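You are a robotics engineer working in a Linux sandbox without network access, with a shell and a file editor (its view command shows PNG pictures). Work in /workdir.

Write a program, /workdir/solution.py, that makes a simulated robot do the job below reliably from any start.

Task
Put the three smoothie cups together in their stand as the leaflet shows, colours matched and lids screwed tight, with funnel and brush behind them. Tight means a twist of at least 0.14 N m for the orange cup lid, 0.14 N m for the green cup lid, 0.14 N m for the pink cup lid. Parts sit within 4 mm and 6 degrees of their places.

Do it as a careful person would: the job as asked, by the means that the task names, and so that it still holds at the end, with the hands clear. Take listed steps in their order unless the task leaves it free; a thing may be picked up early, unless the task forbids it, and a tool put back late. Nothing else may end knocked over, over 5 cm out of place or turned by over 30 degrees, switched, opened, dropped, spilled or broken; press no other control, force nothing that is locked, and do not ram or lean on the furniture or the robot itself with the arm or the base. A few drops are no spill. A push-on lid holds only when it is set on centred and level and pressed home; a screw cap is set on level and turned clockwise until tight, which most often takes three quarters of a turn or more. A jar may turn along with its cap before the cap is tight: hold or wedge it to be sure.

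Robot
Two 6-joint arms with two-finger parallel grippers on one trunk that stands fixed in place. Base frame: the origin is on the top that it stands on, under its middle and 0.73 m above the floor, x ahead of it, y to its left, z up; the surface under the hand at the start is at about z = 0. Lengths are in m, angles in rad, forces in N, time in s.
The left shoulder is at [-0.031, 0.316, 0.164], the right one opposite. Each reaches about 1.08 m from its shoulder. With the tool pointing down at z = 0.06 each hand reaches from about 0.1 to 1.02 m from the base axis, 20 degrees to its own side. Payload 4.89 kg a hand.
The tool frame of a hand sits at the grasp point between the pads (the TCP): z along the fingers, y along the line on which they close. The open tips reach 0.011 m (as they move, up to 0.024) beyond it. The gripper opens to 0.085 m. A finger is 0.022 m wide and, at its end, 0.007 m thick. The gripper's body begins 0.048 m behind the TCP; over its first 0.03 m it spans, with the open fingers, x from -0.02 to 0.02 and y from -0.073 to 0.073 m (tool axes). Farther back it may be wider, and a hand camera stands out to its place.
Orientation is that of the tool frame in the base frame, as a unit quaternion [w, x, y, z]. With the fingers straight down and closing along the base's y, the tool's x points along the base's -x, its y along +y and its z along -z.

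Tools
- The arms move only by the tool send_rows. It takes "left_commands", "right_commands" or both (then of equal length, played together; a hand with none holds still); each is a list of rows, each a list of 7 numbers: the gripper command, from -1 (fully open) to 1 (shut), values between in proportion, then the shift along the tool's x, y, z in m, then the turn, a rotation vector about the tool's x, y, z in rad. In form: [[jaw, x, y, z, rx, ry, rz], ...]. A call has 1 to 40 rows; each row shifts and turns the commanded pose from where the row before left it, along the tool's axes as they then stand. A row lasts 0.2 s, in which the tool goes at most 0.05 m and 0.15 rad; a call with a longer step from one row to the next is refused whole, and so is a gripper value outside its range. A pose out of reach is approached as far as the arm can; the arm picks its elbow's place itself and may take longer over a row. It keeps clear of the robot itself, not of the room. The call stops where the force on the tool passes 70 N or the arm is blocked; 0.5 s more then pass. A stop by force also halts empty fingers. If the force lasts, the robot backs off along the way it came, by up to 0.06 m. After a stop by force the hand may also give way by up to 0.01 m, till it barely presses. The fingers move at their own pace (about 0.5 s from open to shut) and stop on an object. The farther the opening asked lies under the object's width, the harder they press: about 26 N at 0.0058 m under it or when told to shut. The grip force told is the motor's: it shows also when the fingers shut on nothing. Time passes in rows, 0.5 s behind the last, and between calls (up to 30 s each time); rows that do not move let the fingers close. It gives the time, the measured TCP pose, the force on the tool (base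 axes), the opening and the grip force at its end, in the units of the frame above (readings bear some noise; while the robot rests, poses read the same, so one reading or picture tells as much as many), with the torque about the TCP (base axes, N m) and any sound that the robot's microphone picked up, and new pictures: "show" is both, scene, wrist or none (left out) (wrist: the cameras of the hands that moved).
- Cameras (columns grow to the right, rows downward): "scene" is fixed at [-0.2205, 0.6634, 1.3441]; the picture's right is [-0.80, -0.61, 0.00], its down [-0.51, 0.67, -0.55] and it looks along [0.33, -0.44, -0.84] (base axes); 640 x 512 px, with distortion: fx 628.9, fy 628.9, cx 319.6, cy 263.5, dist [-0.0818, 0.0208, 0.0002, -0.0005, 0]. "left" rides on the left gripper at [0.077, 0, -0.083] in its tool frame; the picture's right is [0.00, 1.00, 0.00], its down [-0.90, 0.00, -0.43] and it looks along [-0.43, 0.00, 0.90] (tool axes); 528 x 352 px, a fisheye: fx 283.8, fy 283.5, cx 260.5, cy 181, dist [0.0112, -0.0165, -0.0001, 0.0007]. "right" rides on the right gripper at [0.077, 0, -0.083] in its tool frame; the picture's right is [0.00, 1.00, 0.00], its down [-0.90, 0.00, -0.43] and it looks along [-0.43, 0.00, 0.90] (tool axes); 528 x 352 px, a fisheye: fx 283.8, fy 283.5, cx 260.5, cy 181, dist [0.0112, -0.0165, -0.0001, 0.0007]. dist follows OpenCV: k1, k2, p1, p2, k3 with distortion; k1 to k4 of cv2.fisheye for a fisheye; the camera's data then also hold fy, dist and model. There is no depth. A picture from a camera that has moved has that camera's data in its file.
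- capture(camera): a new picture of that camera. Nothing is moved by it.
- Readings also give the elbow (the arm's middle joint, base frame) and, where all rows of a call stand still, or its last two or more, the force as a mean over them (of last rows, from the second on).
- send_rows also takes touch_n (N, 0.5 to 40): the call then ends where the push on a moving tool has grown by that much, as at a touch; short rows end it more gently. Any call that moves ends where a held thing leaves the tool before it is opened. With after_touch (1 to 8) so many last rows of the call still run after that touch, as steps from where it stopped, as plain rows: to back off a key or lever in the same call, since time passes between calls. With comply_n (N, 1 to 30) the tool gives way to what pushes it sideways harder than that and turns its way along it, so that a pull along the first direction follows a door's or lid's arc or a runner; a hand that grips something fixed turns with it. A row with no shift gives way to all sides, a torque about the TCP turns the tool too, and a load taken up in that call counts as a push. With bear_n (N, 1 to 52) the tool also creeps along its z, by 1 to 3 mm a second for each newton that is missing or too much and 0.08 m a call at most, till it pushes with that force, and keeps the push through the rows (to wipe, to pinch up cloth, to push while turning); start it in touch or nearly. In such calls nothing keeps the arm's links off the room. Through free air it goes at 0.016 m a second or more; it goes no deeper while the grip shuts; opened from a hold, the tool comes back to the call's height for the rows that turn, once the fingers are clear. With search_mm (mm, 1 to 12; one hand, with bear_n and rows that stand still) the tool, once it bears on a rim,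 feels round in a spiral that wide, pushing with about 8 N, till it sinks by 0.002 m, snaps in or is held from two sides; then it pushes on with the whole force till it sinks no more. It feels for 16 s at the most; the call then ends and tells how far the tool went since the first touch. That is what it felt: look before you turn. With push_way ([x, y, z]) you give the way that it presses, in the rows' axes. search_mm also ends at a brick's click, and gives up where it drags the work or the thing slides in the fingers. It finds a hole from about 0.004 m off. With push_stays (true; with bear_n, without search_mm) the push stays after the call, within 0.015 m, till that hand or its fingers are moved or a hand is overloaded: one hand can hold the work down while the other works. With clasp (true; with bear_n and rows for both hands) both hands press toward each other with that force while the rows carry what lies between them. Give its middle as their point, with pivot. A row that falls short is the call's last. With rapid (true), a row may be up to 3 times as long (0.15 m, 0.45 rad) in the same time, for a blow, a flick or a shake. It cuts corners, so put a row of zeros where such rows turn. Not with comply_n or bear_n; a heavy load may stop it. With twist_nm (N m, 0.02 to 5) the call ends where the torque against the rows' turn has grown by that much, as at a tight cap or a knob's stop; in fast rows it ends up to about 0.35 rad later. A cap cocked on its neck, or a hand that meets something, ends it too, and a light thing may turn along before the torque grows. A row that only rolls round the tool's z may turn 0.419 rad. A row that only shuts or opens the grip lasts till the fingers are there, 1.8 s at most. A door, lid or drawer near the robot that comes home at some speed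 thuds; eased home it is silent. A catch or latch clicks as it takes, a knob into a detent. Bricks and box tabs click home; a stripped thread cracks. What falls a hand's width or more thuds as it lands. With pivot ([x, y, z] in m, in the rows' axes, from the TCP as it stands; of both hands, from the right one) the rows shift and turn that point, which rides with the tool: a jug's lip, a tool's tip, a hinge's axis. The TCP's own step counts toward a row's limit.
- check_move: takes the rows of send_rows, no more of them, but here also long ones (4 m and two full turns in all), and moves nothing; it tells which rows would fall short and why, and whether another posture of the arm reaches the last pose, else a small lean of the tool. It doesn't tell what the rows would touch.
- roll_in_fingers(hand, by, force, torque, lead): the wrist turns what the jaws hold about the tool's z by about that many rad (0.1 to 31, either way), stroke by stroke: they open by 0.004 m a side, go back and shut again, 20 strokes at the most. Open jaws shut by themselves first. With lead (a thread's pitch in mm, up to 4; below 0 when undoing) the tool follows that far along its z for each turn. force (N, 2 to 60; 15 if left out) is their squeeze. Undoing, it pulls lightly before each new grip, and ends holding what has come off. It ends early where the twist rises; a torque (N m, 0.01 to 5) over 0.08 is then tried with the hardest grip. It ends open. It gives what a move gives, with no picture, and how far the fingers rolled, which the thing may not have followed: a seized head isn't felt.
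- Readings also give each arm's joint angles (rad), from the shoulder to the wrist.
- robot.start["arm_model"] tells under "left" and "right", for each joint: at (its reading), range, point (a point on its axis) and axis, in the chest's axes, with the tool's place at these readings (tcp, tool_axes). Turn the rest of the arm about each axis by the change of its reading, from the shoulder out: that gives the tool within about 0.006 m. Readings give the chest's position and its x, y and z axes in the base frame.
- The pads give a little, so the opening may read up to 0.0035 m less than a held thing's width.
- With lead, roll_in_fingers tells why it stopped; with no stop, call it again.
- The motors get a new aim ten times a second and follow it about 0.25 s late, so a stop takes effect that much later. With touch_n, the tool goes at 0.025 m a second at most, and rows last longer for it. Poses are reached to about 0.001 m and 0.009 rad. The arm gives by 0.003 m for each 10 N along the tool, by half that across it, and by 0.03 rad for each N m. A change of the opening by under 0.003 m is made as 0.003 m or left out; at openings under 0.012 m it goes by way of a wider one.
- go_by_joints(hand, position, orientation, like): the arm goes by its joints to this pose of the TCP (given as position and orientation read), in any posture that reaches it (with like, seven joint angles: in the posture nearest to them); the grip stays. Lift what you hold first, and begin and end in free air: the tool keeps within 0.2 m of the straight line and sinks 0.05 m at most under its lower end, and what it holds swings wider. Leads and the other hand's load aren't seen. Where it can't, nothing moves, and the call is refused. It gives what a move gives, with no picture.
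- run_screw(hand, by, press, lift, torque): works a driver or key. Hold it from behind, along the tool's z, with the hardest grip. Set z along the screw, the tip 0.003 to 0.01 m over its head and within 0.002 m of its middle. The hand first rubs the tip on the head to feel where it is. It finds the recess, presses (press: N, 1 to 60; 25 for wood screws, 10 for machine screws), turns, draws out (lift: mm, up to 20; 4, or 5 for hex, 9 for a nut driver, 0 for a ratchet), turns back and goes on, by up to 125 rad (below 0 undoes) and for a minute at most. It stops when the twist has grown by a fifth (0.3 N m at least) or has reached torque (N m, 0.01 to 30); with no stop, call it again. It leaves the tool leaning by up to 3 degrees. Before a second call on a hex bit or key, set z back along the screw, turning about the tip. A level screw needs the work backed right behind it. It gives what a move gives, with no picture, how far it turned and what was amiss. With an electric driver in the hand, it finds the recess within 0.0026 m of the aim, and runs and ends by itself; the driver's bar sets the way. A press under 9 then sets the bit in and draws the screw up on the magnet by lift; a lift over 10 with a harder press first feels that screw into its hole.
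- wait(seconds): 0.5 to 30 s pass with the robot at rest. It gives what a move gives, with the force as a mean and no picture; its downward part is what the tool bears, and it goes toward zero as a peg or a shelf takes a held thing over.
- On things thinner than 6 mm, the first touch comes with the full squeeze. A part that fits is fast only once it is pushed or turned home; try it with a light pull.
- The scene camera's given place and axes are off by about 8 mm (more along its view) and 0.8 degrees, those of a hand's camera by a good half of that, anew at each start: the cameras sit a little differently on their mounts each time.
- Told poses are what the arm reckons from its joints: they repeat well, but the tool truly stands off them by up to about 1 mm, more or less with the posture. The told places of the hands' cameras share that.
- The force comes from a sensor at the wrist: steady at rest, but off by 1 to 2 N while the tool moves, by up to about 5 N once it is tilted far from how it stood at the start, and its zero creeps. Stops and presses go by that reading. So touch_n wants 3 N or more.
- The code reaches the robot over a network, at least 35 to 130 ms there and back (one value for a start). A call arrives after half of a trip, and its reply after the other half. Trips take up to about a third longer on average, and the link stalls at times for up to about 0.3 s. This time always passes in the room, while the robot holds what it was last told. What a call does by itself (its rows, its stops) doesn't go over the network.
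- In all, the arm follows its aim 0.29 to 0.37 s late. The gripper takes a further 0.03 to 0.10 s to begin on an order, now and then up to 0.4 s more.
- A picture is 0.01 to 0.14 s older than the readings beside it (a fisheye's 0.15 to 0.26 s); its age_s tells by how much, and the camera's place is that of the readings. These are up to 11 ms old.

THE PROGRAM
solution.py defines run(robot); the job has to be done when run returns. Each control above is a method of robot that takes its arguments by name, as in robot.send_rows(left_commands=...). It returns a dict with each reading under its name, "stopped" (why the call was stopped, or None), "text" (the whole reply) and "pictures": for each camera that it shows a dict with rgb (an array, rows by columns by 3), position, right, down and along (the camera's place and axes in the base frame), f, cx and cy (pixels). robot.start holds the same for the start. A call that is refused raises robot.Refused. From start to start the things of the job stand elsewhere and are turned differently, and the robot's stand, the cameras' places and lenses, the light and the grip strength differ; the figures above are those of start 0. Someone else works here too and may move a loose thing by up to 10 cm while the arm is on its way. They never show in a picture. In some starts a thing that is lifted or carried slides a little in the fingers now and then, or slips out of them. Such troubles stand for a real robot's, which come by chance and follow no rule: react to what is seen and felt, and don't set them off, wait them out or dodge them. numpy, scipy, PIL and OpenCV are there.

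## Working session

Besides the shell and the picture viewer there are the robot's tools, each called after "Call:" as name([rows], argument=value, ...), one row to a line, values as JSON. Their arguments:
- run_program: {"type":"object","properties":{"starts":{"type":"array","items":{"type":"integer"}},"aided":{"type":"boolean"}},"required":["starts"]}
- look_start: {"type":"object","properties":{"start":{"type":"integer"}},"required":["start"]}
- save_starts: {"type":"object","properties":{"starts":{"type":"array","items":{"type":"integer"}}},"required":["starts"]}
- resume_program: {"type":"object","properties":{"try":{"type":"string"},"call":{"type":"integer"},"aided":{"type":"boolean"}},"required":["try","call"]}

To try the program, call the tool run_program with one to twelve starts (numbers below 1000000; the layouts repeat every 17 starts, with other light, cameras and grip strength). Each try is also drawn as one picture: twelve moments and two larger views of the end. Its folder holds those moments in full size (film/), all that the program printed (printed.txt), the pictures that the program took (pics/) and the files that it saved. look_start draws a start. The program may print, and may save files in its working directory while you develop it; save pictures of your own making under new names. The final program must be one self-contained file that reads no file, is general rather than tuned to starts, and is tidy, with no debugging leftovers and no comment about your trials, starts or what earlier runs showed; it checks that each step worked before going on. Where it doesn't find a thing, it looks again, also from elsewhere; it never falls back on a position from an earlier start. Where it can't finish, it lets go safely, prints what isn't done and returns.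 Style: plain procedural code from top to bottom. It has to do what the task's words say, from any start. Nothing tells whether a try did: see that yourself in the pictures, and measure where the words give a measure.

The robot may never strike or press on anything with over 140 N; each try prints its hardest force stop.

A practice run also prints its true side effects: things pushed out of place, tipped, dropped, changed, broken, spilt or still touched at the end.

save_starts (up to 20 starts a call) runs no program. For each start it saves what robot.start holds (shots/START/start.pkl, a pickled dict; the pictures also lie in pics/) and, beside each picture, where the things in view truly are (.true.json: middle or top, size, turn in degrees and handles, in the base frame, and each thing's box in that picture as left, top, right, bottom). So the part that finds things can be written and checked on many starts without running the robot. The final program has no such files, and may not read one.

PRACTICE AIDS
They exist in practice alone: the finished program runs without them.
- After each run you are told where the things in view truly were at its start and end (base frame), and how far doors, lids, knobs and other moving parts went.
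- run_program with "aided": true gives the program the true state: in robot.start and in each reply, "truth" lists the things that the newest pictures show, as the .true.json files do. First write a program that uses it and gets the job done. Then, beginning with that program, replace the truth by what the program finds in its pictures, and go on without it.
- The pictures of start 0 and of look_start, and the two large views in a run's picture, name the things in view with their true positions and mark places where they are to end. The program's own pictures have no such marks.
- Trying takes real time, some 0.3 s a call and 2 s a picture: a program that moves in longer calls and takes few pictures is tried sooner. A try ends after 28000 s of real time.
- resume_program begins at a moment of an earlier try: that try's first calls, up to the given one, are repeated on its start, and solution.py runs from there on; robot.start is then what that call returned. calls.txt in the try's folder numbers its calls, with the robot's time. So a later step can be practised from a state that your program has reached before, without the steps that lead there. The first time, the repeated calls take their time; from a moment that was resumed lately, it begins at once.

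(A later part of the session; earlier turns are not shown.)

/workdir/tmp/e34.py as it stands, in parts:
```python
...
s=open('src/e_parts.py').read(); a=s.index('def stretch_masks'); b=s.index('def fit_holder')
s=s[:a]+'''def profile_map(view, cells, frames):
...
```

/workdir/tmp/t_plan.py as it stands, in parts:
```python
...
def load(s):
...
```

Call:
run_program(starts=[1036,1037,1038,1039,1040,1041,1042,1043,1044,1045,1046,1047])

```text
start 1036: the program ran to its end; ended at 769 s after 436 calls; force stops 0; side effects: none; picture: runs/053_start1036/film.png
truly, at the start (base frame, m): smoothie cup stand middle [0.225, 0.11, 0.026], turned -96.0 degrees; orange smoothie cup middle [0.362, 0.438, 0.063], turned -91.0 degrees; mixing grid middle [0.275, 0.502, 0.021], turned 86.0 degrees; orange smoothie straw middle [0.19, -0.116, 0.091], turned -94.0 degrees; green smoothie cup middle [0.361, 0.338, 0.063], turned -91.0 degrees; mixing grid middle [0.198, 0.485, 0.021], turned -91.0 degrees; green smoothie straw middle [0.179, -0.256, 0.091], turned -94.0 degrees; pink smoothie cup middle [0.364, 0.538, 0.063], turned -91.0 degrees; mixing grid middle [0.259, 0.403, 0.021], turned -179.0 degrees; pink smoothie straw middle [0.185, -0.186, 0.091], turned -94.0 degrees; filling funnel middle [0.232, 0.322, 0.032], turned 118.0 degrees; straw brush middle [0.174, -0.325, 0.082], turned -94.0 degrees; orange cup lid middle [0.279, -0.333, 0.024], turned -94.0 degrees; green cup lid middle [0.295, -0.124, 0.024], turned -94.0 degrees; pink cup lid middle [0.336, -0.232, 0.024], turned -94.0 degrees; smoothie cup fittings tray middle [0.277, -0.228, 0.025], turned -94.0 degrees
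truly, at the end (base frame, m): smoothie cup stand middle [0.225, 0.111, 0.026], turned -96.0 degrees; orange smoothie cup middle [0.219, 0.203, 0.073], turned -176.0 degrees; orange smoothie straw middle [0.219, 0.203, 0.107], turned -77.0 degrees; green smoothie cup middle [0.209, 0.114, 0.073], turned -164.0 degrees; green smoothie straw middle [0.209, 0.113, 0.107], turned -65.0 degrees; pink smoothie cup middle [0.2, 0.024, 0.073], turned -164.0 degrees; pink smoothie straw middle [0.199, 0.024, 0.107], turned -64.0 degrees; filling funnel middle [0.283, 0.149, 0.042], turned 117.0 degrees; straw brush middle [0.273, 0.06, 0.092], turned -65.0 degrees; orange cup lid middle [0.219, 0.203, 0.137], turned -151.0 degrees; green cup lid middle [0.209, 0.114, 0.137], turned -151.0 degrees; pink cup lid middle [0.2, 0.024, 0.137], turned -137.0 degrees; smoothie cup leaflet middle [0.555, 0.14, 0.133], turned -87.0 degrees; smoothie cup parts tray middle [0.287, 0.439, 0.005], turned -91.0 degrees
All parts are in place and the lids are tight.

start 1037: the program ran to its end; ended at 761 s after 424 calls; force stops 0; side effects: none; picture: runs/053_start1037/film.png
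truly, at the start (base frame, m): smoothie cup stand middle [0.284, 0.099, 0.026], turned -87.0 degrees; orange smoothie cup middle [0.411, 0.416, 0.063], turned -90.0 degrees; mixing grid middle [0.31, 0.526, 0.021], turned -90.0 degrees; orange smoothie straw middle [0.225, -0.131, 0.091], turned -96.0 degrees; green smoothie cup middle [0.411, 0.316, 0.063], turned -90.0 degrees; mixing grid middle [0.146, 0.299, 0.016], turned 156.0 degrees; green smoothie straw middle [0.211, -0.27, 0.091], turned -96.0 degrees; pink smoothie cup middle [0.41, 0.516, 0.063], turned -90.0 degrees; mixing grid middle [0.324, 0.411, 0.021], turned 60.0 degrees; pink smoothie straw middle [0.218, -0.201, 0.091], turned -96.0 degrees; filling funnel middle [0.256, 0.315, 0.032], turned -90.0 degrees; straw brush middle [0.204, -0.34, 0.082], turned -96.0 degrees; orange cup lid middle [0.308, -0.351, 0.024], turned -96.0 degrees; green cup lid middle [0.33, -0.142, 0.024], turned -96.0 degrees; pink cup lid middle [0.369, -0.251, 0.024], turned -96.0 degrees; smoothie cup leaflet middle [0.599, 0.078, 0.133], turned -88.0 degrees
truly, at the end (base frame, m): smoothie cup stand middle [0.284, 0.1, 0.026], turned -87.0 degrees; orange smoothie cup middle [0.263, 0.189, 0.073], turned -146.0 degrees; orange smoothie straw middle [0.263, 0.189, 0.107], turned -69.0 degrees; green smoothie cup middle [0.268, 0.1, 0.073], turned -169.0 degrees; green smoothie straw middle [0.267, 0.1, 0.107], turned -36.0 degrees; pink smoothie cup middle [0.273, 0.01, 0.073], turned -148.0 degrees; pink smoothie straw middle [0.273, 0.009, 0.107], turned -81.0 degrees; filling funnel middle [0.334, 0.148, 0.042], turned -118.0 degrees; straw brush middle [0.34, 0.057, 0.092], turned -52.0 degrees; orange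 cup lid middle [0.263, 0.189, 0.137], turned -107.0 degrees; green cup lid middle [0.268, 0.1, 0.137], turned -159.0 degrees; pink cup lid middle [0.273, 0.01, 0.137], turned -139.0 degrees; juicing machine parts tray middle [0.568, 0.418, 0.745], turned 90.0 degrees; smoothie cup leaflet middle [0.599, 0.078, 0.133], turned -88.0 degrees; smoothie cup parts tray middle [0.336, 0.416, 0.005], turned -90.0 degrees; juicing machine fittings tray middle [0.568, -0.218, 0.745], turned 90.0 degrees
All parts are in place and the lids are tight.

start 1038: the program ran to its end; ended at 757 s after 431 calls; force stops 0; side effects: none; picture: runs/053_start1038/film.png
truly, at the start (base frame, m): smoothie cup stand middle [0.289, 0.092, 0.026], turned -91.0 degrees; orange smoothie cup middle [0.371, 0.403, 0.063], turned 16.0 degrees; mixing grid middle [0.255, 0.525, 0.021], turned -90.0 degrees; orange smoothie straw middle [0.193, -0.117, 0.091], turned -92.0 degrees; green smoothie cup middle [0.355, 0.315, 0.063], turned -90.0 degrees; mixing grid middle [0.109, 0.284, 0.016], turned 90.0 degrees; green smoothie straw middle [0.189, -0.257, 0.091], turned -92.0 degrees; pink smoothie cup middle [0.355, 0.515, 0.063], turned -90.0 degrees; mixing grid middle [0.272, 0.406, 0.021], turned -5.0 degrees; pink smoothie straw middle [0.191, -0.187, 0.091], turned -92.0 degrees; filling funnel middle [0.226, 0.323, 0.032], turned 9.0 degrees; straw brush middle [0.186, -0.327, 0.082], turned -92.0 degrees; orange cup lid middle [0.291, -0.33, 0.024], turned -92.0 degrees; green cup lid middle [0.298, -0.12, 0.024], turned -92.0 degrees; pink cup lid middle [0.345, -0.227, 0.024], turned -92.0 degrees; smoothie cup leaflet middle [0.546, 0.095, 0.133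], turned -89.0 degrees
truly, at the end (base frame, m): smoothie cup stand middle [0.289, 0.093, 0.026], turned -91.0 degrees; orange smoothie cup middle [0.275, 0.184, 0.073], turned -42.0 degrees; orange smoothie straw middle [0.274, 0.183, 0.107], turned -77.0 degrees; green smoothie cup middle [0.273, 0.094, 0.073], turned -134.0 degrees; green smoothie straw middle [0.273, 0.095, 0.107], turned -47.0 degrees; pink smoothie cup middle [0.271, 0.003, 0.073], turned -162.0 degrees; pink smoothie straw middle [0.271, 0.004, 0.107], turned -77.0 degrees; filling funnel middle [0.343, 0.137, 0.042], turned 8.0 degrees; straw brush middle [0.341, 0.046, 0.092], turned -62.0 degrees; orange cup lid middle [0.275, 0.184, 0.137], turned -136.0 degrees; green cup lid middle [0.273, 0.094, 0.137], turned -150.0 degrees; pink cup lid middle [0.271, 0.003, 0.137], turned -148.0 degrees; smoothie cup leaflet middle [0.546, 0.095, 0.133], turned -89.0 degrees; juicing machine parts tray middle [0.518, 0.418, 0.745], turned 90.0 degrees; juicing machine fittings tray middle [0.518, -0.218, 0.745], turned 90.0 degrees; shaft seal middle [0.643, -0.328, 0.755], turned 90.0 degrees
All parts are in place and the lids are tight.

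start 1039: the program ran to its end; ended at 724 s after 432 calls; force stops 0; side effects: none; picture: runs/053_start1039/film.png
truly, at the start (base frame, m): smoothie cup stand middle [0.247, -0.002, 0.026], turned -93.0 degrees; orange smoothie cup middle [0.39, 0.294, 0.063], turned 87.0 degrees; mixing grid middle [0.305, 0.425, 0.021], turned -90.0 degrees; orange smoothie straw middle [0.225, -0.233, 0.091], turned -92.0 degrees; green smoothie cup middle [0.413, 0.196, 0.063], turned -79.0 degrees; mixing grid middle [0.089, 0.254, 0.016], turned 61.0 degrees; green smoothie straw middle [0.221, -0.373, 0.091], turned -92.0 degrees; pink smoothie cup middle [0.405, 0.415, 0.063], turned -90.0 degrees; mixing grid middle [0.305, 0.295, 0.021], turned -90.0 degrees; pink smoothie straw middle [0.223, -0.303, 0.091], turned -92.0 degrees; filling funnel middle [0.25, 0.215, 0.032], turned -90.0 degrees; straw brush middle [0.219, -0.443, 0.082], turned -92.0 degrees; orange cup lid middle [0.338, -0.458, 0.024], turned -150.0 degrees; green cup lid middle [0.33, -0.237, 0.024], turned -92.0 degrees; pink cup lid middle [0.377, -0.343, 0.024], turned -92.0 degrees; smoothie cup leaflet middle [0.584, 0.001, 0.133], turned -90.0 degrees
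truly, at the end (base frame, m): smoothie cup stand middle [0.248, -0.002, 0.026], turned -93.0 degrees; orange smoothie cup middle [0.237, 0.09, 0.073], turned 42.0 degrees; mixing grid middle [0.237, 0.09, 0.123], turned -133.0 degrees; orange smoothie straw middle [0.236, 0.09, 0.107], turned -47.0 degrees; green smoothie cup middle [0.231, 0.0, 0.073], turned -106.0 degrees; mixing grid middle [0.227, -0.09, 0.123], turned 79.0 degrees; pink smoothie cup middle [0.226, -0.09, 0.073], turned -132.0 degrees; mixing grid middle [0.231, -0.001, 0.123], turned -132.0 degrees; filling funnel middle [0.303, 0.04, 0.042], turned -107.0 degrees; straw brush middle [0.298, -0.05, 0.092], turned -62.0 degrees; orange cup lid middle [0.237, 0.09, 0.137], turned 135.0 degrees; green cup lid middle [0.231, 0.0, 0.137], turned -164.0 degrees; pink cup lid middle [0.226, -0.09, 0.137], turned -117.0 degrees; juicing machine parts tray middle [0.568, 0.318, 0.745], turned 90.0 degrees; juicing machine fittings tray middle [0.568, -0.318, 0.745], turned 90.0 degrees; smoothie cup parts tray middle [0.33, 0.315, 0.005], turned -90.0 degrees
All parts are in place and the lids are tight.

start 1040: the program ran to its end; ended at 750 s after 425 calls; force stops 0; side effects: none; picture: runs/053_start1040/film.png
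truly, at the start (base frame, m): smoothie cup stand middle [0.28, 0.0, 0.026], turned -90.0 degrees; orange smoothie cup middle [0.405, 0.315, 0.063], turned -90.0 degrees; mixing grid middle [0.317, 0.401, 0.021], turned -169.0 degrees; orange smoothie straw middle [0.204, -0.241, 0.091], turned -82.0 degrees; green smoothie cup middle [0.405, 0.215, 0.063], turned -90.0 degrees; mixing grid middle [0.094, 0.25, 0.016], turned 46.0 degrees; green smoothie straw middle [0.222, -0.38, 0.091], turned -82.0 degrees; pink smoothie cup middle [0.405, 0.415, 0.063], turned -90.0 degrees; mixing grid middle [0.305, 0.295, 0.021], turned -90.0 degrees; pink smoothie straw middle [0.213, -0.31, 0.091], turned -82.0 degrees; filling funnel middle [0.263, 0.198, 0.032], turned 2.0 degrees; straw brush middle [0.231, -0.449, 0.082], turned -82.0 degrees; orange cup lid middle [0.335, -0.435, 0.024], turned -82.0 degrees; green cup lid middle [0.308, -0.227, 0.024], turned -82.0 degrees; pink cup lid middle [0.371, -0.324, 0.024], turned -82.0 degrees; smoothie cup leaflet middle [0.609, 0.033, 0.133], turned -88.0 degrees
truly, at the end (base frame, m): smoothie cup stand middle [0.28, 0.0, 0.026], turned -90.0 degrees; orange smoothie cup middle [0.264, 0.092, 0.073], turned -136.0 degrees; orange smoothie straw middle [0.264, 0.091, 0.107], turned -38.0 degrees; green smoothie cup middle [0.264, 0.001, 0.073], turned -101.0 degrees; green smoothie straw middle [0.264, 0.0, 0.107], turned -64.0 degrees; pink smoothie cup middle [0.264, -0.09, 0.073], turned -150.0 degrees; pink smoothie straw middle [0.264, -0.091, 0.107], turned 175.0 degrees; filling funnel middle [0.333, 0.045, 0.042], turned 1.0 degrees; straw brush middle [0.333, -0.045, 0.092], turned -68.0 degrees; orange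 cup lid middle [0.264, 0.092, 0.137], turned -159.0 degrees; green cup lid middle [0.264, 0.001, 0.137], turned -154.0 degrees; pink cup lid middle [0.264, -0.09, 0.137], turned -123.0 degrees; smoothie cup parts tray middle [0.33, 0.315, 0.005], turned -90.0 degrees; smoothie cup fittings tray middle [0.312, -0.332, 0.025], turned -82.0 degrees; smoothie cup leaflet middle [0.609, 0.033, 0.133], turned -88.0 degrees
All parts are in place and the lids are tight.

start 1041: the program ran to its end; ended at 799 s after 446 calls; force stops 0; side effects: none; picture: runs/053_start1041/film.png
truly, at the start (base frame, m): smoothie cup stand middle [0.259, 0.213, 0.026], turned -97.0 degrees; orange smoothie cup middle [0.403, 0.544, 0.063], turned -89.0 degrees; mixing grid middle [0.3, 0.652, 0.021], turned -89.0 degrees; orange smoothie straw middle [0.218, -0.012, 0.091], turned -90.0 degrees; green smoothie cup middle [0.405, 0.444, 0.063], turned -89.0 degrees; mixing grid middle [0.222, 0.526, 0.021], turned -33.0 degrees; green smoothie straw middle [0.218, -0.152, 0.091], turned -90.0 degrees; pink smoothie cup middle [0.4, 0.644, 0.063], turned -89.0 degrees; mixing grid middle [0.303, 0.522, 0.021], turned -89.0 degrees; pink smoothie straw middle [0.218, -0.082, 0.091], turned -90.0 degrees; filling funnel middle [0.288, 0.435, 0.032], turned -3.0 degrees; straw brush middle [0.218, -0.222, 0.082], turned -90.0 degrees; orange cup lid middle [0.323, -0.222, 0.024], turned -90.0 degrees; green cup lid middle [0.323, -0.012, 0.024], turned -90.0 degrees; pink cup lid middle [0.373, -0.117, 0.024], turned -90.0 degrees; juicing machine fittings tray middle [0.568, -0.118, 0.745], turned 90.0 degrees
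truly, at the end (base frame, m): smoothie cup stand middle [0.259, 0.214, 0.026], turned -97.0 degrees; orange smoothie cup middle [0.254, 0.306, 0.073], turned -84.0 degrees; orange smoothie straw middle [0.254, 0.306, 0.107], turned -75.0 degrees; green smoothie cup middle [0.243, 0.216, 0.073], turned -173.0 degrees; green smoothie straw middle [0.243, 0.215, 0.107], turned -60.0 degrees; pink smoothie cup middle [0.233, 0.127, 0.073], turned -173.0 degrees; pink smoothie straw middle [0.233, 0.127, 0.107], turned -75.0 degrees; filling funnel middle [0.316, 0.252, 0.042], turned -18.0 degrees; straw brush middle [0.306, 0.163, 0.092], turned -30.0 degrees; orange cup lid middle [0.254, 0.306, 0.137], turned -129.0 degrees; green cup lid middle [0.243, 0.216, 0.137], turned -159.0 degrees; pink cup lid middle [0.233, 0.127, 0.137], turned -147.0 degrees; smoothie cup leaflet middle [0.596, 0.219, 0.133], turned -87.0 degrees; juicing machine parts tray middle [0.568, 0.518, 0.745], turned 90.0 degrees; juicing bowl middle [0.494, 0.453, 0.788], turned 90.0 degrees; smoothie cup parts tray middle [0.328, 0.542, 0.005], turned -89.0 degrees
All parts are in place and the lids are tight.

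start 1042: the program ran to its end; ended at 742 s after 418 calls; force stops 0; side effects: none; picture: runs/053_start1042/film.png
truly, at the start (base frame, m): smoothie cup stand middle [0.257, 0.092, 0.026], turned -84.0 degrees; orange smoothie cup middle [0.355, 0.415, 0.063], turned -90.0 degrees; mixing grid middle [0.255, 0.525, 0.021], turned -90.0 degrees; orange smoothie straw middle [0.192, -0.142, 0.091], turned -92.0 degrees; green smoothie cup middle [0.336, 0.332, 0.063], turned -176.0 degrees; mixing grid middle [0.098, 0.258, 0.016], turned -168.0 degrees; green smoothie straw middle [0.187, -0.282, 0.091], turned -92.0 degrees; pink smoothie cup middle [0.355, 0.515, 0.063], turned -90.0 degrees; mixing grid middle [0.255, 0.395, 0.021], turned -90.0 degrees; pink smoothie straw middle [0.189, -0.212, 0.091], turned -92.0 degrees; filling funnel middle [0.2, 0.315, 0.032], turned -90.0 degrees; straw brush middle [0.184, -0.352, 0.082], turned -92.0 degrees; orange cup lid middle [0.285, -0.341, 0.024], turned 4.0 degrees; green cup lid middle [0.297, -0.146, 0.024], turned -92.0 degrees; pink cup lid middle [0.343, -0.253, 0.024], turned -92.0 degrees; smoothie cup fittings tray middle [0.283, -0.25, 0.025], turned -92.0 degrees
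truly, at the end (base frame, m): smoothie cup stand middle [0.257, 0.092, 0.026], turned -84.0 degrees; orange smoothie cup middle [0.232, 0.18, 0.073], turned -161.0 degrees; mixing grid middle [0.232, 0.18, 0.123], turned -176.0 degrees; orange smoothie straw middle [0.231, 0.18, 0.107], turned -77.0 degrees; green smoothie cup middle [0.24, 0.091, 0.073], turned 98.0 degrees; mixing grid middle [0.251, 0.001, 0.123], turned -141.0 degrees; green smoothie straw middle [0.24, 0.091, 0.107], turned -2.0 degrees; pink smoothie cup middle [0.251, 0.001, 0.073], turned 147.0 degrees; mixing grid middle [0.241, 0.091, 0.123], turned -138.0 degrees; pink smoothie straw middle [0.251, 0.001, 0.107], turned -77.0 degrees; filling funnel middle [0.304, 0.143, 0.042], turned -89.0 degrees; straw brush middle [0.315, 0.053, 0.092], turned -62.0 degrees; orange cup lid middle [0.232, 0.18, 0.137], turned -51.0 degrees; green cup lid middle [0.24, 0.091, 0.137], turned -148.0 degrees; pink cup lid middle [0.251, 0.001, 0.137], turned -140.0 degrees; juicing machine fittings tray middle [0.518, -0.218, 0.745], turned 90.0 degrees
All parts are in place and the lids are tight.

start 1043: the program ran to its end; ended at 737 s after 437 calls; force stops 0; side effects: none; picture: runs/053_start1043/film.png
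truly, at the start (base frame, m): smoothie cup stand middle [0.336, 0.195, 0.026], turned -92.0 degrees; orange smoothie cup middle [0.412, 0.515, 0.063], turned -92.0 degrees; mixing grid middle [0.315, 0.628, 0.021], turned -92.0 degrees; orange smoothie straw middle [0.209, -0.048, 0.091], turned -89.0 degrees; green smoothie cup middle [0.409, 0.415, 0.063], turned -92.0 degrees; mixing grid middle [0.249, 0.565, 0.021], turned -92.0 degrees; green smoothie straw middle [0.212, -0.188, 0.091], turned -89.0 degrees; pink smoothie cup middle [0.415, 0.615, 0.063], turned -92.0 degrees; mixing grid middle [0.312, 0.498, 0.021], turned -92.0 degrees; pink smoothie straw middle [0.211, -0.118, 0.091], turned -89.0 degrees; filling funnel middle [0.254, 0.42, 0.032], turned -92.0 degrees; straw brush middle [0.214, -0.258, 0.082], turned -89.0 degrees; orange cup lid middle [0.319, -0.256, 0.024], turned -89.0 degrees; green cup lid middle [0.314, -0.046, 0.024], turned -89.0 degrees; pink cup lid middle [0.367, -0.15, 0.024], turned -89.0 degrees; smoothie cup parts tray middle [0.337, 0.517, 0.005], turned -92.0 degrees
truly, at the end (base frame, m): smoothie cup stand middle [0.336, 0.195, 0.026], turned -92.0 degrees; orange smoothie cup middle [0.323, 0.287, 0.073], turned -164.0 degrees; orange smoothie straw middle [0.323, 0.287, 0.107], turned -74.0 degrees; green smoothie cup middle [0.32, 0.196, 0.073], turned -165.0 degrees; green smoothie straw middle [0.32, 0.196, 0.107], turned -55.0 degrees; pink smoothie cup middle [0.317, 0.106, 0.073], turned -170.0 degrees; pink smoothie straw middle [0.317, 0.107, 0.107], turned -89.0 degrees; filling funnel middle [0.391, 0.239, 0.042], turned -138.0 degrees; straw brush middle [0.388, 0.149, 0.092], turned -43.0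 degrees; orange cup lid middle [0.323, 0.287, 0.137], turned -116.0 degrees; green cup lid middle [0.32, 0.196, 0.137], turned -161.0 degrees; pink cup lid middle [0.317, 0.106, 0.137], turned -149.0 degrees; smoothie cup leaflet middle [0.597, 0.181, 0.133], turned -90.0 degrees; juicing machine parts tray middle [0.568, 0.518, 0.745], turned 90.0 degrees; smoothie cup parts tray middle [0.337, 0.517, 0.005], turned -92.0 degrees; juicing bowl middle [0.494, 0.453, 0.788], turned 90.0 degrees
All parts are in place and the lids are tight.

start 1044: the program ran to its end; ended at 960 s after 533 calls; force stops 0; side effects: none; picture: runs/053_start1044/film.png
truly, at the start (base frame, m): smoothie cup stand middle [0.294, 0.186, 0.026], turned -97.0 degrees; orange smoothie cup middle [0.405, 0.515, 0.063], turned -90.0 degrees; mixing grid middle [0.305, 0.625, 0.021], turned -90.0 degrees; orange smoothie straw middle [0.242, -0.036, 0.091], turned -100.0 degrees; green smoothie cup middle [0.405, 0.415, 0.063], turned -90.0 degrees; mixing grid middle [0.148, 0.505, 0.016], turned 82.0 degrees; green smoothie straw middle [0.218, -0.174, 0.091], turned -100.0 degrees; pink smoothie cup middle [0.405, 0.615, 0.063], turned -90.0 degrees; mixing grid middle [0.305, 0.495, 0.021], turned -90.0 degrees; pink smoothie straw middle [0.23, -0.105, 0.091], turned -100.0 degrees; filling funnel middle [0.25, 0.415, 0.032], turned -90.0 degrees; straw brush middle [0.207, -0.243, 0.082], turned -100.0 degrees; orange cup lid middle [0.31, -0.261, 0.024], turned -100.0 degrees; green cup lid middle [0.346, -0.054, 0.024], turned -100.0 degrees; pink cup lid middle [0.377, -0.166, 0.024], turned -100.0 degrees; smoothie cup parts tray middle [0.33,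 0.515, 0.005], turned -90.0 degrees
truly, at the end (base frame, m): smoothie cup stand middle [0.294, 0.186, 0.026], turned -97.0 degrees; orange smoothie cup middle [0.29, 0.279, 0.073], turned -6.0 degrees; orange smoothie straw middle [0.289, 0.279, 0.107], turned -85.0 degrees; green smoothie cup middle [0.278, 0.189, 0.073], turned 180.0 degrees; green smoothie straw middle [0.278, 0.188, 0.107], turned -71.0 degrees; pink smoothie cup middle [0.267, 0.1, 0.073], turned -161.0 degrees; pink smoothie straw middle [0.267, 0.101, 0.107], turned -85.0 degrees; filling funnel middle [0.352, 0.224, 0.042], turned -107.0 degrees; straw brush middle [0.341, 0.135, 0.092], turned -33.0 degrees; orange cup lid middle [0.29, 0.279, 0.137], turned -129.0 degrees; green cup lid middle [0.278, 0.189, 0.137], turned -156.0 degrees; pink cup lid middle [0.267, 0.1, 0.137], turned -141.0 degrees; smoothie cup leaflet middle [0.608, 0.213, 0.133], turned -91.0 degrees; juicing machine parts tray middle [0.568, 0.518, 0.745], turned 90.0 degrees; juicing bowl middle [0.494, 0.453, 0.788], turned 90.0 degrees; smoothie cup parts tray middle [0.33, 0.515, 0.005], turned -90.0 degrees
All parts are in place and the lids are tight.

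start 1045: the program ran to its end; ended at 739 s after 431 calls; force stops 0; side effects: none; picture: runs/053_start1045/film.png
truly, at the start (base frame, m): smoothie cup stand middle [0.316, 0.088, 0.026], turned -101.0 degrees; orange smoothie cup middle [0.404, 0.42, 0.063], turned -89.0 degrees; mixing grid middle [0.303, 0.529, 0.021], turned -89.0 degrees; orange smoothie straw middle [0.227, -0.138, 0.091], turned -94.0 degrees; green smoothie cup middle [0.405, 0.32, 0.063], turned -89.0 degrees; mixing grid middle [0.161, 0.302, 0.016], turned -72.0 degrees; green smoothie straw middle [0.218, -0.278, 0.091], turned -94.0 degrees; pink smoothie cup middle [0.403, 0.52, 0.063], turned -89.0 degrees; mixing grid middle [0.319, 0.42, 0.021], turned 168.0 degrees; pink smoothie straw middle [0.222, -0.208, 0.091], turned -94.0 degrees; filling funnel middle [0.25, 0.318, 0.032], turned -89.0 degrees; straw brush middle [0.214, -0.347, 0.082], turned -94.0 degrees; orange cup lid middle [0.318, -0.354, 0.024], turned -94.0 degrees; green cup lid middle [0.332, -0.144, 0.024], turned -94.0 degrees; pink cup lid middle [0.375, -0.252, 0.024], turned -94.0 degrees; smoothie cup parts tray middle [0.329, 0.419, 0.005], turned -89.0 degrees
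truly, at the end (base frame, m): smoothie cup stand middle [0.316, 0.088, 0.026], turned -101.0 degrees; orange smoothie cup middle [0.317, 0.181, 0.073], turned 175.0 degrees; orange smoothie straw middle [0.318, 0.181, 0.107], turned -64.0 degrees; green smoothie cup middle [0.3, 0.092, 0.073], turned -174.0 degrees; green smoothie straw middle [0.3, 0.091, 0.107], turned -48.0 degrees; pink smoothie cup middle [0.283, 0.003, 0.073], turned 153.0 degrees; pink smoothie straw middle [0.283, 0.004, 0.107], turned -79.0 degrees; filling funnel middle [0.376, 0.122, 0.042], turned -106.0 degrees; straw brush middle [0.36, 0.034, 0.092], turned -49.0 degrees; orange cup lid middle [0.317, 0.181, 0.137], turned -110.0 degrees; green cup lid middle [0.3, 0.092, 0.137], turned -164.0 degrees; pink cup lid middle [0.283, 0.003, 0.137], turned -136.0 degrees; smoothie cup leaflet middle [0.607, 0.104, 0.133], turned -87.0 degrees; juicing machine parts tray middle [0.568, 0.418, 0.745], turned 90.0 degrees; smoothie cup parts tray middle [0.329, 0.419, 0.005], turned -89.0 degrees; juicing machine fittings tray middle [0.568, -0.218, 0.745], turned 90.0 degrees
All parts are in place and the lids are tight.

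start 1046: the program ran to its end; ended at 765 s after 435 calls; force stops 0; side effects: none; picture: runs/053_start1046/film.png
truly, at the start (base frame, m): smoothie cup stand middle [0.263, 0.134, 0.026], turned -87.0 degrees; orange smoothie cup middle [0.355, 0.465, 0.063], turned -90.0 degrees; mixing grid middle [0.262, 0.548, 0.021], turned 16.0 degrees; orange smoothie straw middle [0.172, -0.097, 0.091], turned -86.0 degrees; green smoothie cup middle [0.355, 0.365, 0.063], turned -90.0 degrees; mixing grid middle [0.1, 0.541, 0.016], turned -89.0 degrees; green smoothie straw middle [0.182, -0.236, 0.091], turned -86.0 degrees; pink smoothie cup middle [0.355, 0.565, 0.063], turned -90.0 degrees; mixing grid middle [0.255, 0.445, 0.021], turned -90.0 degrees; pink smoothie straw middle [0.177, -0.166, 0.091], turned -86.0 degrees; filling funnel middle [0.223, 0.353, 0.032], turned -172.0 degrees; straw brush middle [0.186, -0.306, 0.082], turned -86.0 degrees; orange cup lid middle [0.291, -0.299, 0.024], turned -86.0 degrees; green cup lid middle [0.284, -0.078, 0.024], turned 87.0 degrees; pink cup lid middle [0.334, -0.191, 0.024], turned -86.0 degrees; smoothie cup fittings tray middle [0.274, -0.195, 0.025], turned -86.0 degrees
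truly, at the end (base frame, m): smoothie cup stand middle [0.263, 0.134, 0.026], turned -87.0 degrees; orange smoothie cup middle [0.242, 0.224, 0.073], turned -161.0 degrees; orange smoothie straw middle [0.242, 0.223, 0.107], turned -71.0 degrees; green smoothie cup middle [0.247, 0.134, 0.073], turned -163.0 degrees; green smoothie straw middle [0.247, 0.133, 0.107], turned -42.0 degrees; pink smoothie cup middle [0.252, 0.044, 0.073], turned -163.0 degrees; pink smoothie straw middle [0.251, 0.043, 0.107], turned -71.0 degrees; filling funnel middle [0.314, 0.182, 0.042], turned -158.0 degrees; straw brush middle [0.319, 0.093, 0.092], turned -56.0 degrees; orange cup lid middle [0.242, 0.224, 0.137], turned -113.0 degrees; green cup lid middle [0.247, 0.134, 0.137], turned 16.0 degrees; pink cup lid middle [0.252, 0.044, 0.137], turned -144.0 degrees; smoothie cup leaflet middle [0.545, 0.156, 0.133], turned -90.0 degrees; juicing machine parts tray middle [0.518, 0.468, 0.745], turned 90.0 degrees; juicing machine lid middle [0.61, 0.395, 0.786], turned 90.0 degrees; juicing bowl middle [0.444, 0.403, 0.788], turned 90.0 degrees
All parts are in place and the lids are tight.

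start 1047: the program ran to its end; ended at 739 s after 444 calls; force stops 0; side effects: none; picture: runs/053_start1047/film.png
truly, at the start (base frame, m): smoothie cup stand middle [0.335, 0.066, 0.026], turned 3.0 degrees; orange smoothie cup middle [0.411, 0.415, 0.063], turned -91.0 degrees; mixing grid middle [0.313, 0.527, 0.021], turned -91.0 degrees; orange smoothie straw middle [0.22, -0.124, 0.091], turned -95.0 degrees; green smoothie cup middle [0.409, 0.315, 0.063], turned -91.0 degrees; mixing grid middle [0.092, 0.315, 0.016], turned 179.0 degrees; green smoothie straw middle [0.207, -0.264, 0.091], turned -95.0 degrees; pink smoothie cup middle [0.413, 0.515, 0.063], turned -91.0 degrees; mixing grid middle [0.31, 0.397, 0.021], turned -91.0 degrees; pink smoothie straw middle [0.213, -0.194, 0.091], turned -95.0 degrees; filling funnel middle [0.254, 0.318, 0.032], turned -91.0 degrees; straw brush middle [0.2, -0.333, 0.082], turned -95.0 degrees; orange cup lid middle [0.305, -0.343, 0.024], turned -95.0 degrees; green cup lid middle [0.324, -0.134, 0.024], turned -95.0 degrees; pink cup lid middle [0.364, -0.243, 0.024], turned -95.0 degrees; smoothie cup leaflet middle [0.593, 0.18, 0.133], turned -90.0 degrees
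truly, at the end (base frame, m): smoothie cup stand middle [0.336, 0.066, 0.026], turned 3.0 degrees; orange smoothie cup middle [0.248, 0.045, 0.073], turned -149.0 degrees; orange smoothie straw middle [0.248, 0.045, 0.107], turned -80.0 degrees; green smoothie cup middle [0.338, 0.049, 0.073], turned -122.0 degrees; green smoothie straw middle [0.337, 0.049, 0.107], turned -65.0 degrees; pink smoothie cup middle [0.428, 0.053, 0.073], turned -151.0 degrees; pink smoothie straw middle [0.428, 0.054, 0.107], turned -89.0 degrees; filling funnel middle [0.287, 0.117, 0.042], turned -106.0 degrees; straw brush middle [0.378, 0.121, 0.092], turned -50.0 degrees; orange cup lid middle [0.248, 0.045, 0.137], turned -104.0 degrees; green cup lid middle [0.338, 0.049, 0.137], turned -168.0 degrees; pink cup lid middle [0.428, 0.053, 0.137], turned -152.0 degrees; smoothie cup leaflet middle [0.593, 0.18, 0.133], turned -90.0 degrees; smoothie cup parts tray middle [0.336, 0.417, 0.005], turned -91.0 degrees; smoothie cup fittings tray middle [0.305, -0.238, 0.025], turned -95.0 degrees
All parts are in place and the lids are tight.
```

```bash
cd /workdir && cat > tmp/last.py <<'EOF'
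import glob,json,cv2,numpy as np,os
A,B=[],[]
for run in sorted(glob.glob('runs/053_start*')):
    fs=[p for p in sorted(glob.glob(run+'/pics/*.png')) if 'scene' not in p]; P=[json.load(open(p[:-3]+'json'))['position'] for p in fs]
    def tile(p):
        im=cv2.imread(p); cv2.putText(im,run[-4:]+' '+os.path.basename(p),(5,18),0,0.6,(0,255,255),2); return im
    A.append(tile(fs[-1]))
    print(run[-4:],len(fs),''.join(os.path.basename(p)[4] for p in fs))
cv2.imwrite('tmp/a.png',np.vstack([np.hstack(A[i:i+3]) for i in range(0,12,3)]))
EOF
python3 tmp/last.py; cat runs/053_start1044/printed.txt
```

```text
1036 100 lrlllrrrrrrllllllllrrrrrlllllllllllllllllllllllllllllllllrrrrrrrrrrrrrrrrrrrrrrrrrrrrrrrrrrrrrrrrrrl
1037 98 lrlllrrrrrrlllllllllrrrrrllllllllllllllllllllllllllllllrrrrrrrrrrrrrrrrrrrrrrrrrrrrrrrrrrrrrrrrrrl
1038 99 lrlllrrrrrrllllllllrrrrrlllllllllllllllllllllllllllllllrrrrrrrrrrrrrrrrrrrrrrrrrrrrrrrrrrrrrrrrrrll
1039 101 lrlllrrrrrrllllllllrrrrrlllllllllllllllllllllllllllllllllrrrrrrrrrrrrrrrrrrrrrrrrrrrrrrrrrrrrrrrrrrrr
1040 98 lrlllrrrrrrllllllllrrrrrlllllllllllllllllllllllllllllllrrrrrrrrrrrrrrrrrrrrrrrrrrrrrrrrrrrrrrrrrrl
1041 102 lrlllrrrrrrlllllllllrrrrrllllllllllllllllllllllllllllllllllrrrrrrrrrrrrrrrrrrrrrrrrrrrrrrrrrrrrrrrrrrl
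1042 97 lrlllrrrrrrllllllllrrrrrllllllllllllllllllllllllllllllrrrrrrrrrrrrrrrrrrrrrrrrrrrrrrrrrrrrrrrrrrr
1043 99 lrlllrrrrrrllllllllllrrrrrllllllllllllllllllllllllllllllrrrrrrrrrrrrrrrrrrrrrrrrrrrrrrrrrrrrrrrrrrl
1044 115 lrlllrrrrrrlllllllllrrrrrlllllllllllllllllllllllllllllllllllllllllllllllrrrrrrrrrrrrrrrrrrrrrrrrrrrrrrrrrrrrrrrrrrl
1045 100 lrlllrrrrrrllllllllllrrrrrlllllllllllllllllllllllllllllllrrrrrrrrrrrrrrrrrrrrrrrrrrrrrrrrrrrrrrrrrrl
1046 99 lrlllrrrrrrllllllllllrrrrrllllllllllllllllllllllllllllllrrrrrrrrrrrrrrrrrrrrrrrrrrrrrrrrrrrrrrrrrrl
1047 103 lrlllrrrrrrlllllllllrrrrrllllllllllllllllllllllllllllllllllrrrrrrrrrrrrrrrrrrrrrrrrrrrrrrrrrrrrrrrrrrll
All parts are in place and the lids are tight.
```

View /workdir/tmp/a.png

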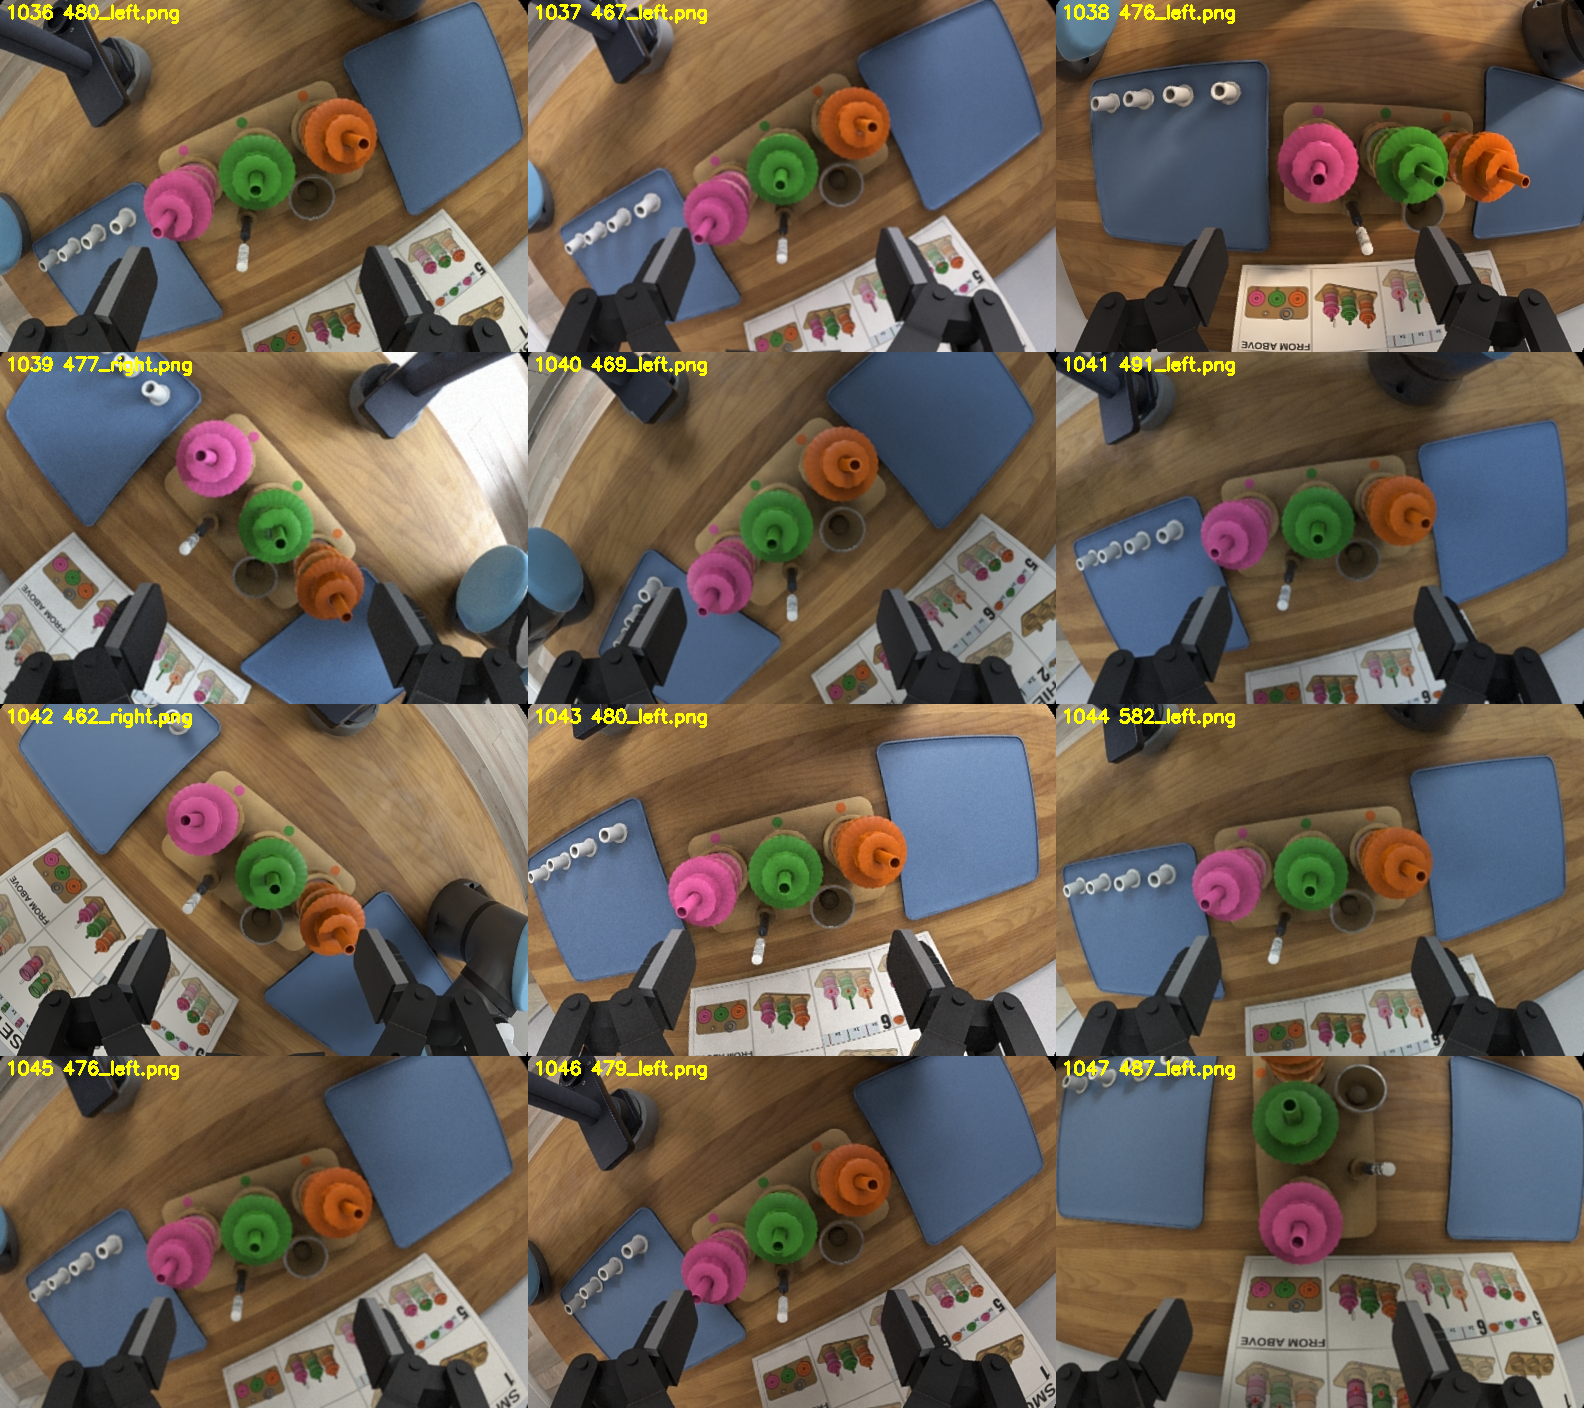

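```bash
cd /workdir && cat > tmp/last2.py <<'EOF'
import glob,json,cv2,numpy as np,os
def tile(p,label,s):
    im=cv2.resize(cv2.imread(p),None,fx=s,fy=s,interpolation=cv2.INTER_AREA); cv2.putText(im,label,(4,14),0,0.45,(0,255,255),1); return im
def sheet(A,n,f):
    while len(A)%n: A.append(0*A[0])
    cv2.imwrite(f,np.vstack([np.hstack(A[i:i+n]) for i in range(0,len(A),n)]))
A=[]
for run in sorted(glob.glob('runs/053_start*')):
    fs=[p for p in sorted(glob.glob(run+'/pics/*.png')) if 'scene' not in p]; s=''.join(os.path.basename(p)[4] for p in fs)
    k=s.index('l'+'r'*20); A.append(tile(fs[k],run[-4:],0.75))
    if run.endswith('1044'): sheet([tile(p,os.path.basename(p)[:3],0.4) for p in fs[25:k+1]],8,'tmp/b.png')
sheet(A,4,'tmp/a.png')
EOF
python3 tmp/last2.py
```

```text
(no output)
```

View /workdir/tmp/a.png

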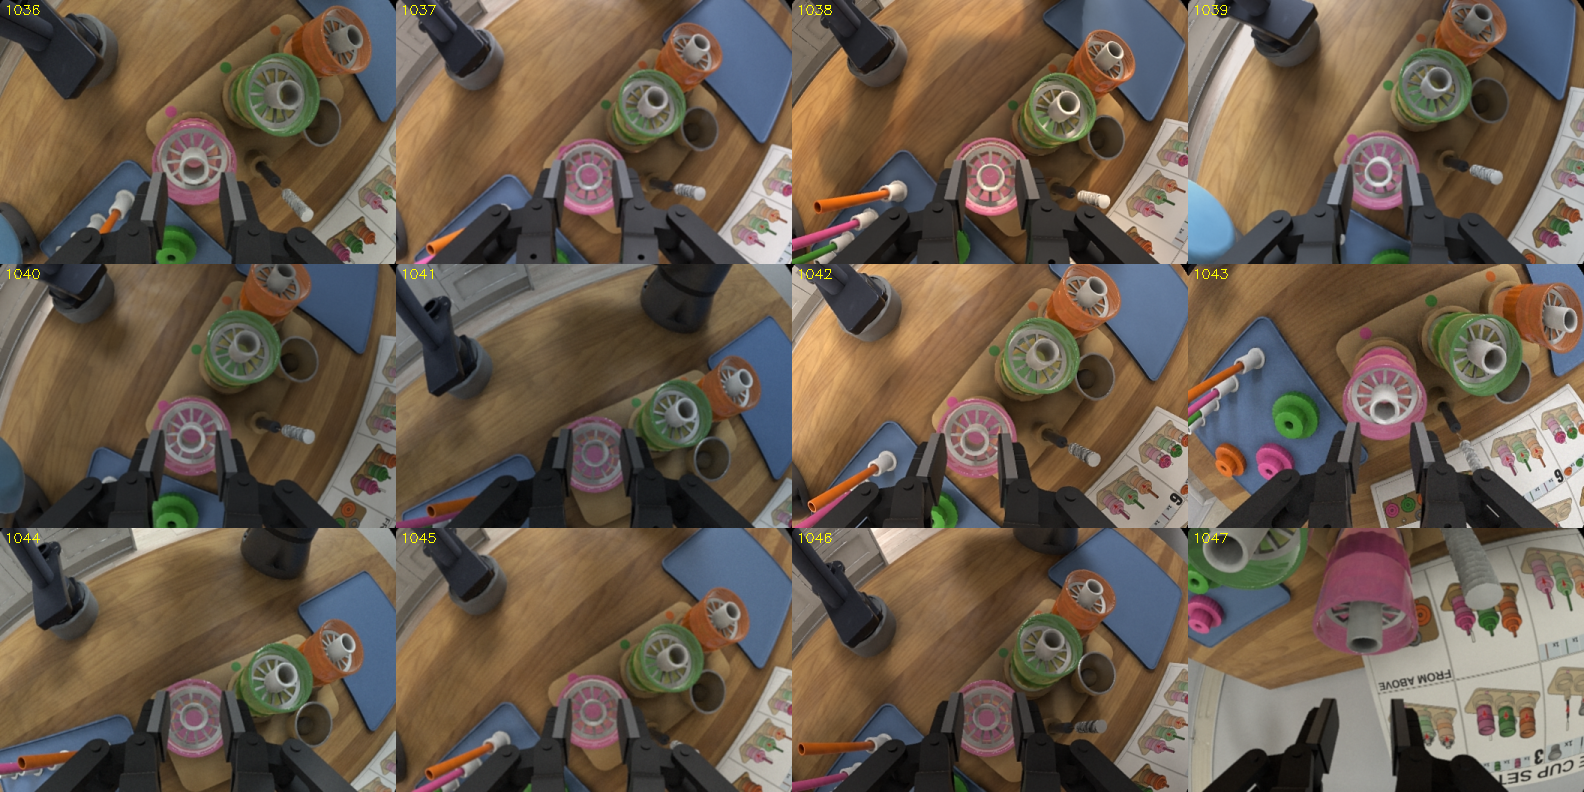

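View /workdir/tmp/b.png

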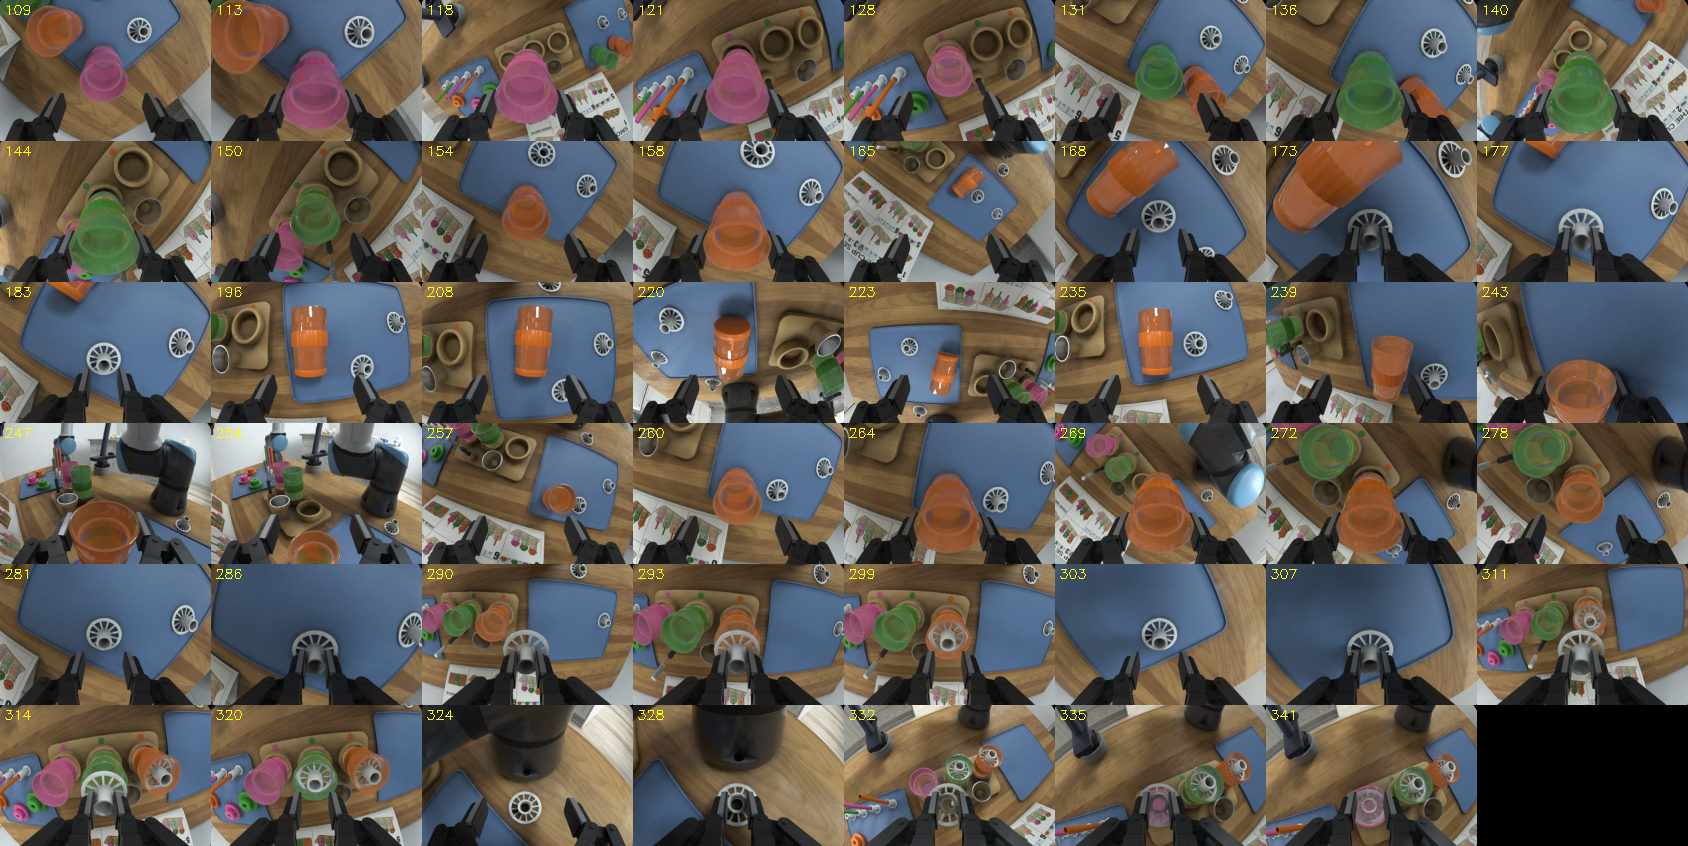

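```bash
cd /workdir && cat > tmp/last3.py <<'EOF'
import glob,cv2,numpy as np,os
def tile(p,label,s):
    im=cv2.resize(cv2.imread(p),None,fx=s,fy=s,interpolation=cv2.INTER_AREA); cv2.putText(im,label,(4,12),0,0.4,(0,255,255),1); return im
for f,ns in (('tmp/a.png',(1036,1039)),('tmp/b.png',(1041,1047))):
    A=[]
    for n in ns:
        fs=[p for p in sorted(glob.glob(f'runs/053_start{n}/pics/*.png')) if 'scene' not in p]; s=''.join(os.path.basename(p)[4] for p in fs)
        a,k=s.index('r'+'l'*20)+1,s.index('l'+'r'*20)
        A+=[tile(p,f'{n} '+os.path.basename(p)[:3],0.36) for p in fs[a:k+1]]
        while len(A)%9: A.append(0*A[0])
    cv2.imwrite(f,np.vstack([np.hstack(A[i:i+9]) for i in range(0,len(A),9)]))
EOF
python3 tmp/last3.py; md5sum solution.py tmp/solution_053.py runs/053_start1047/solution.py; grep -n "^import\|^from" solution.py; grep -n -i "trial\|debug\|start [0-9]\|earlier run\|todo" solution.py; sed -n 1,12p solution.py
```

```text
4a0c70f6c2654b6c84f39cc103ed942c  solution.py
4a0c70f6c2654b6c84f39cc103ed942c  tmp/solution_053.py
4a0c70f6c2654b6c84f39cc103ed942c  runs/053_start1047/solution.py
1:from itertools import product
3:import cv2
4:import numpy as np
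5:from scipy.optimize import least_squares, linear_sum_assignment
6:from scipy.spatial.transform import Rotation
729:    trials = np.stack(np.meshgrid(*[np.arange(-n, n + 1) * r / max(n, 1) for n, r in zip(counts, reach)]), -1).reshape(-1, 6)
730:    trials = np.vstack([np.zeros(6), trials])
731:    support, seen = sum(edge_support(view, kind, *pose(trials), tubes) for view in views)
732:    near, far = refine(trials[0]), refine(trials[np.argmax(support / (seen + 0.2 * seen[0] + 1))])
from itertools import product

import cv2
import numpy as np
from scipy.optimize import least_squares, linear_sum_assignment
from scipy.spatial.transform import Rotation

HANDS = ('left', 'right')
OTHER = {'left': 'right', 'right': 'left'}
SIDE = {'left': -1, 'right': 1}
COLOURS = ('orange', 'green', 'pink')
GRIDS = ('first grid', 'second grid', 'third grid')
```

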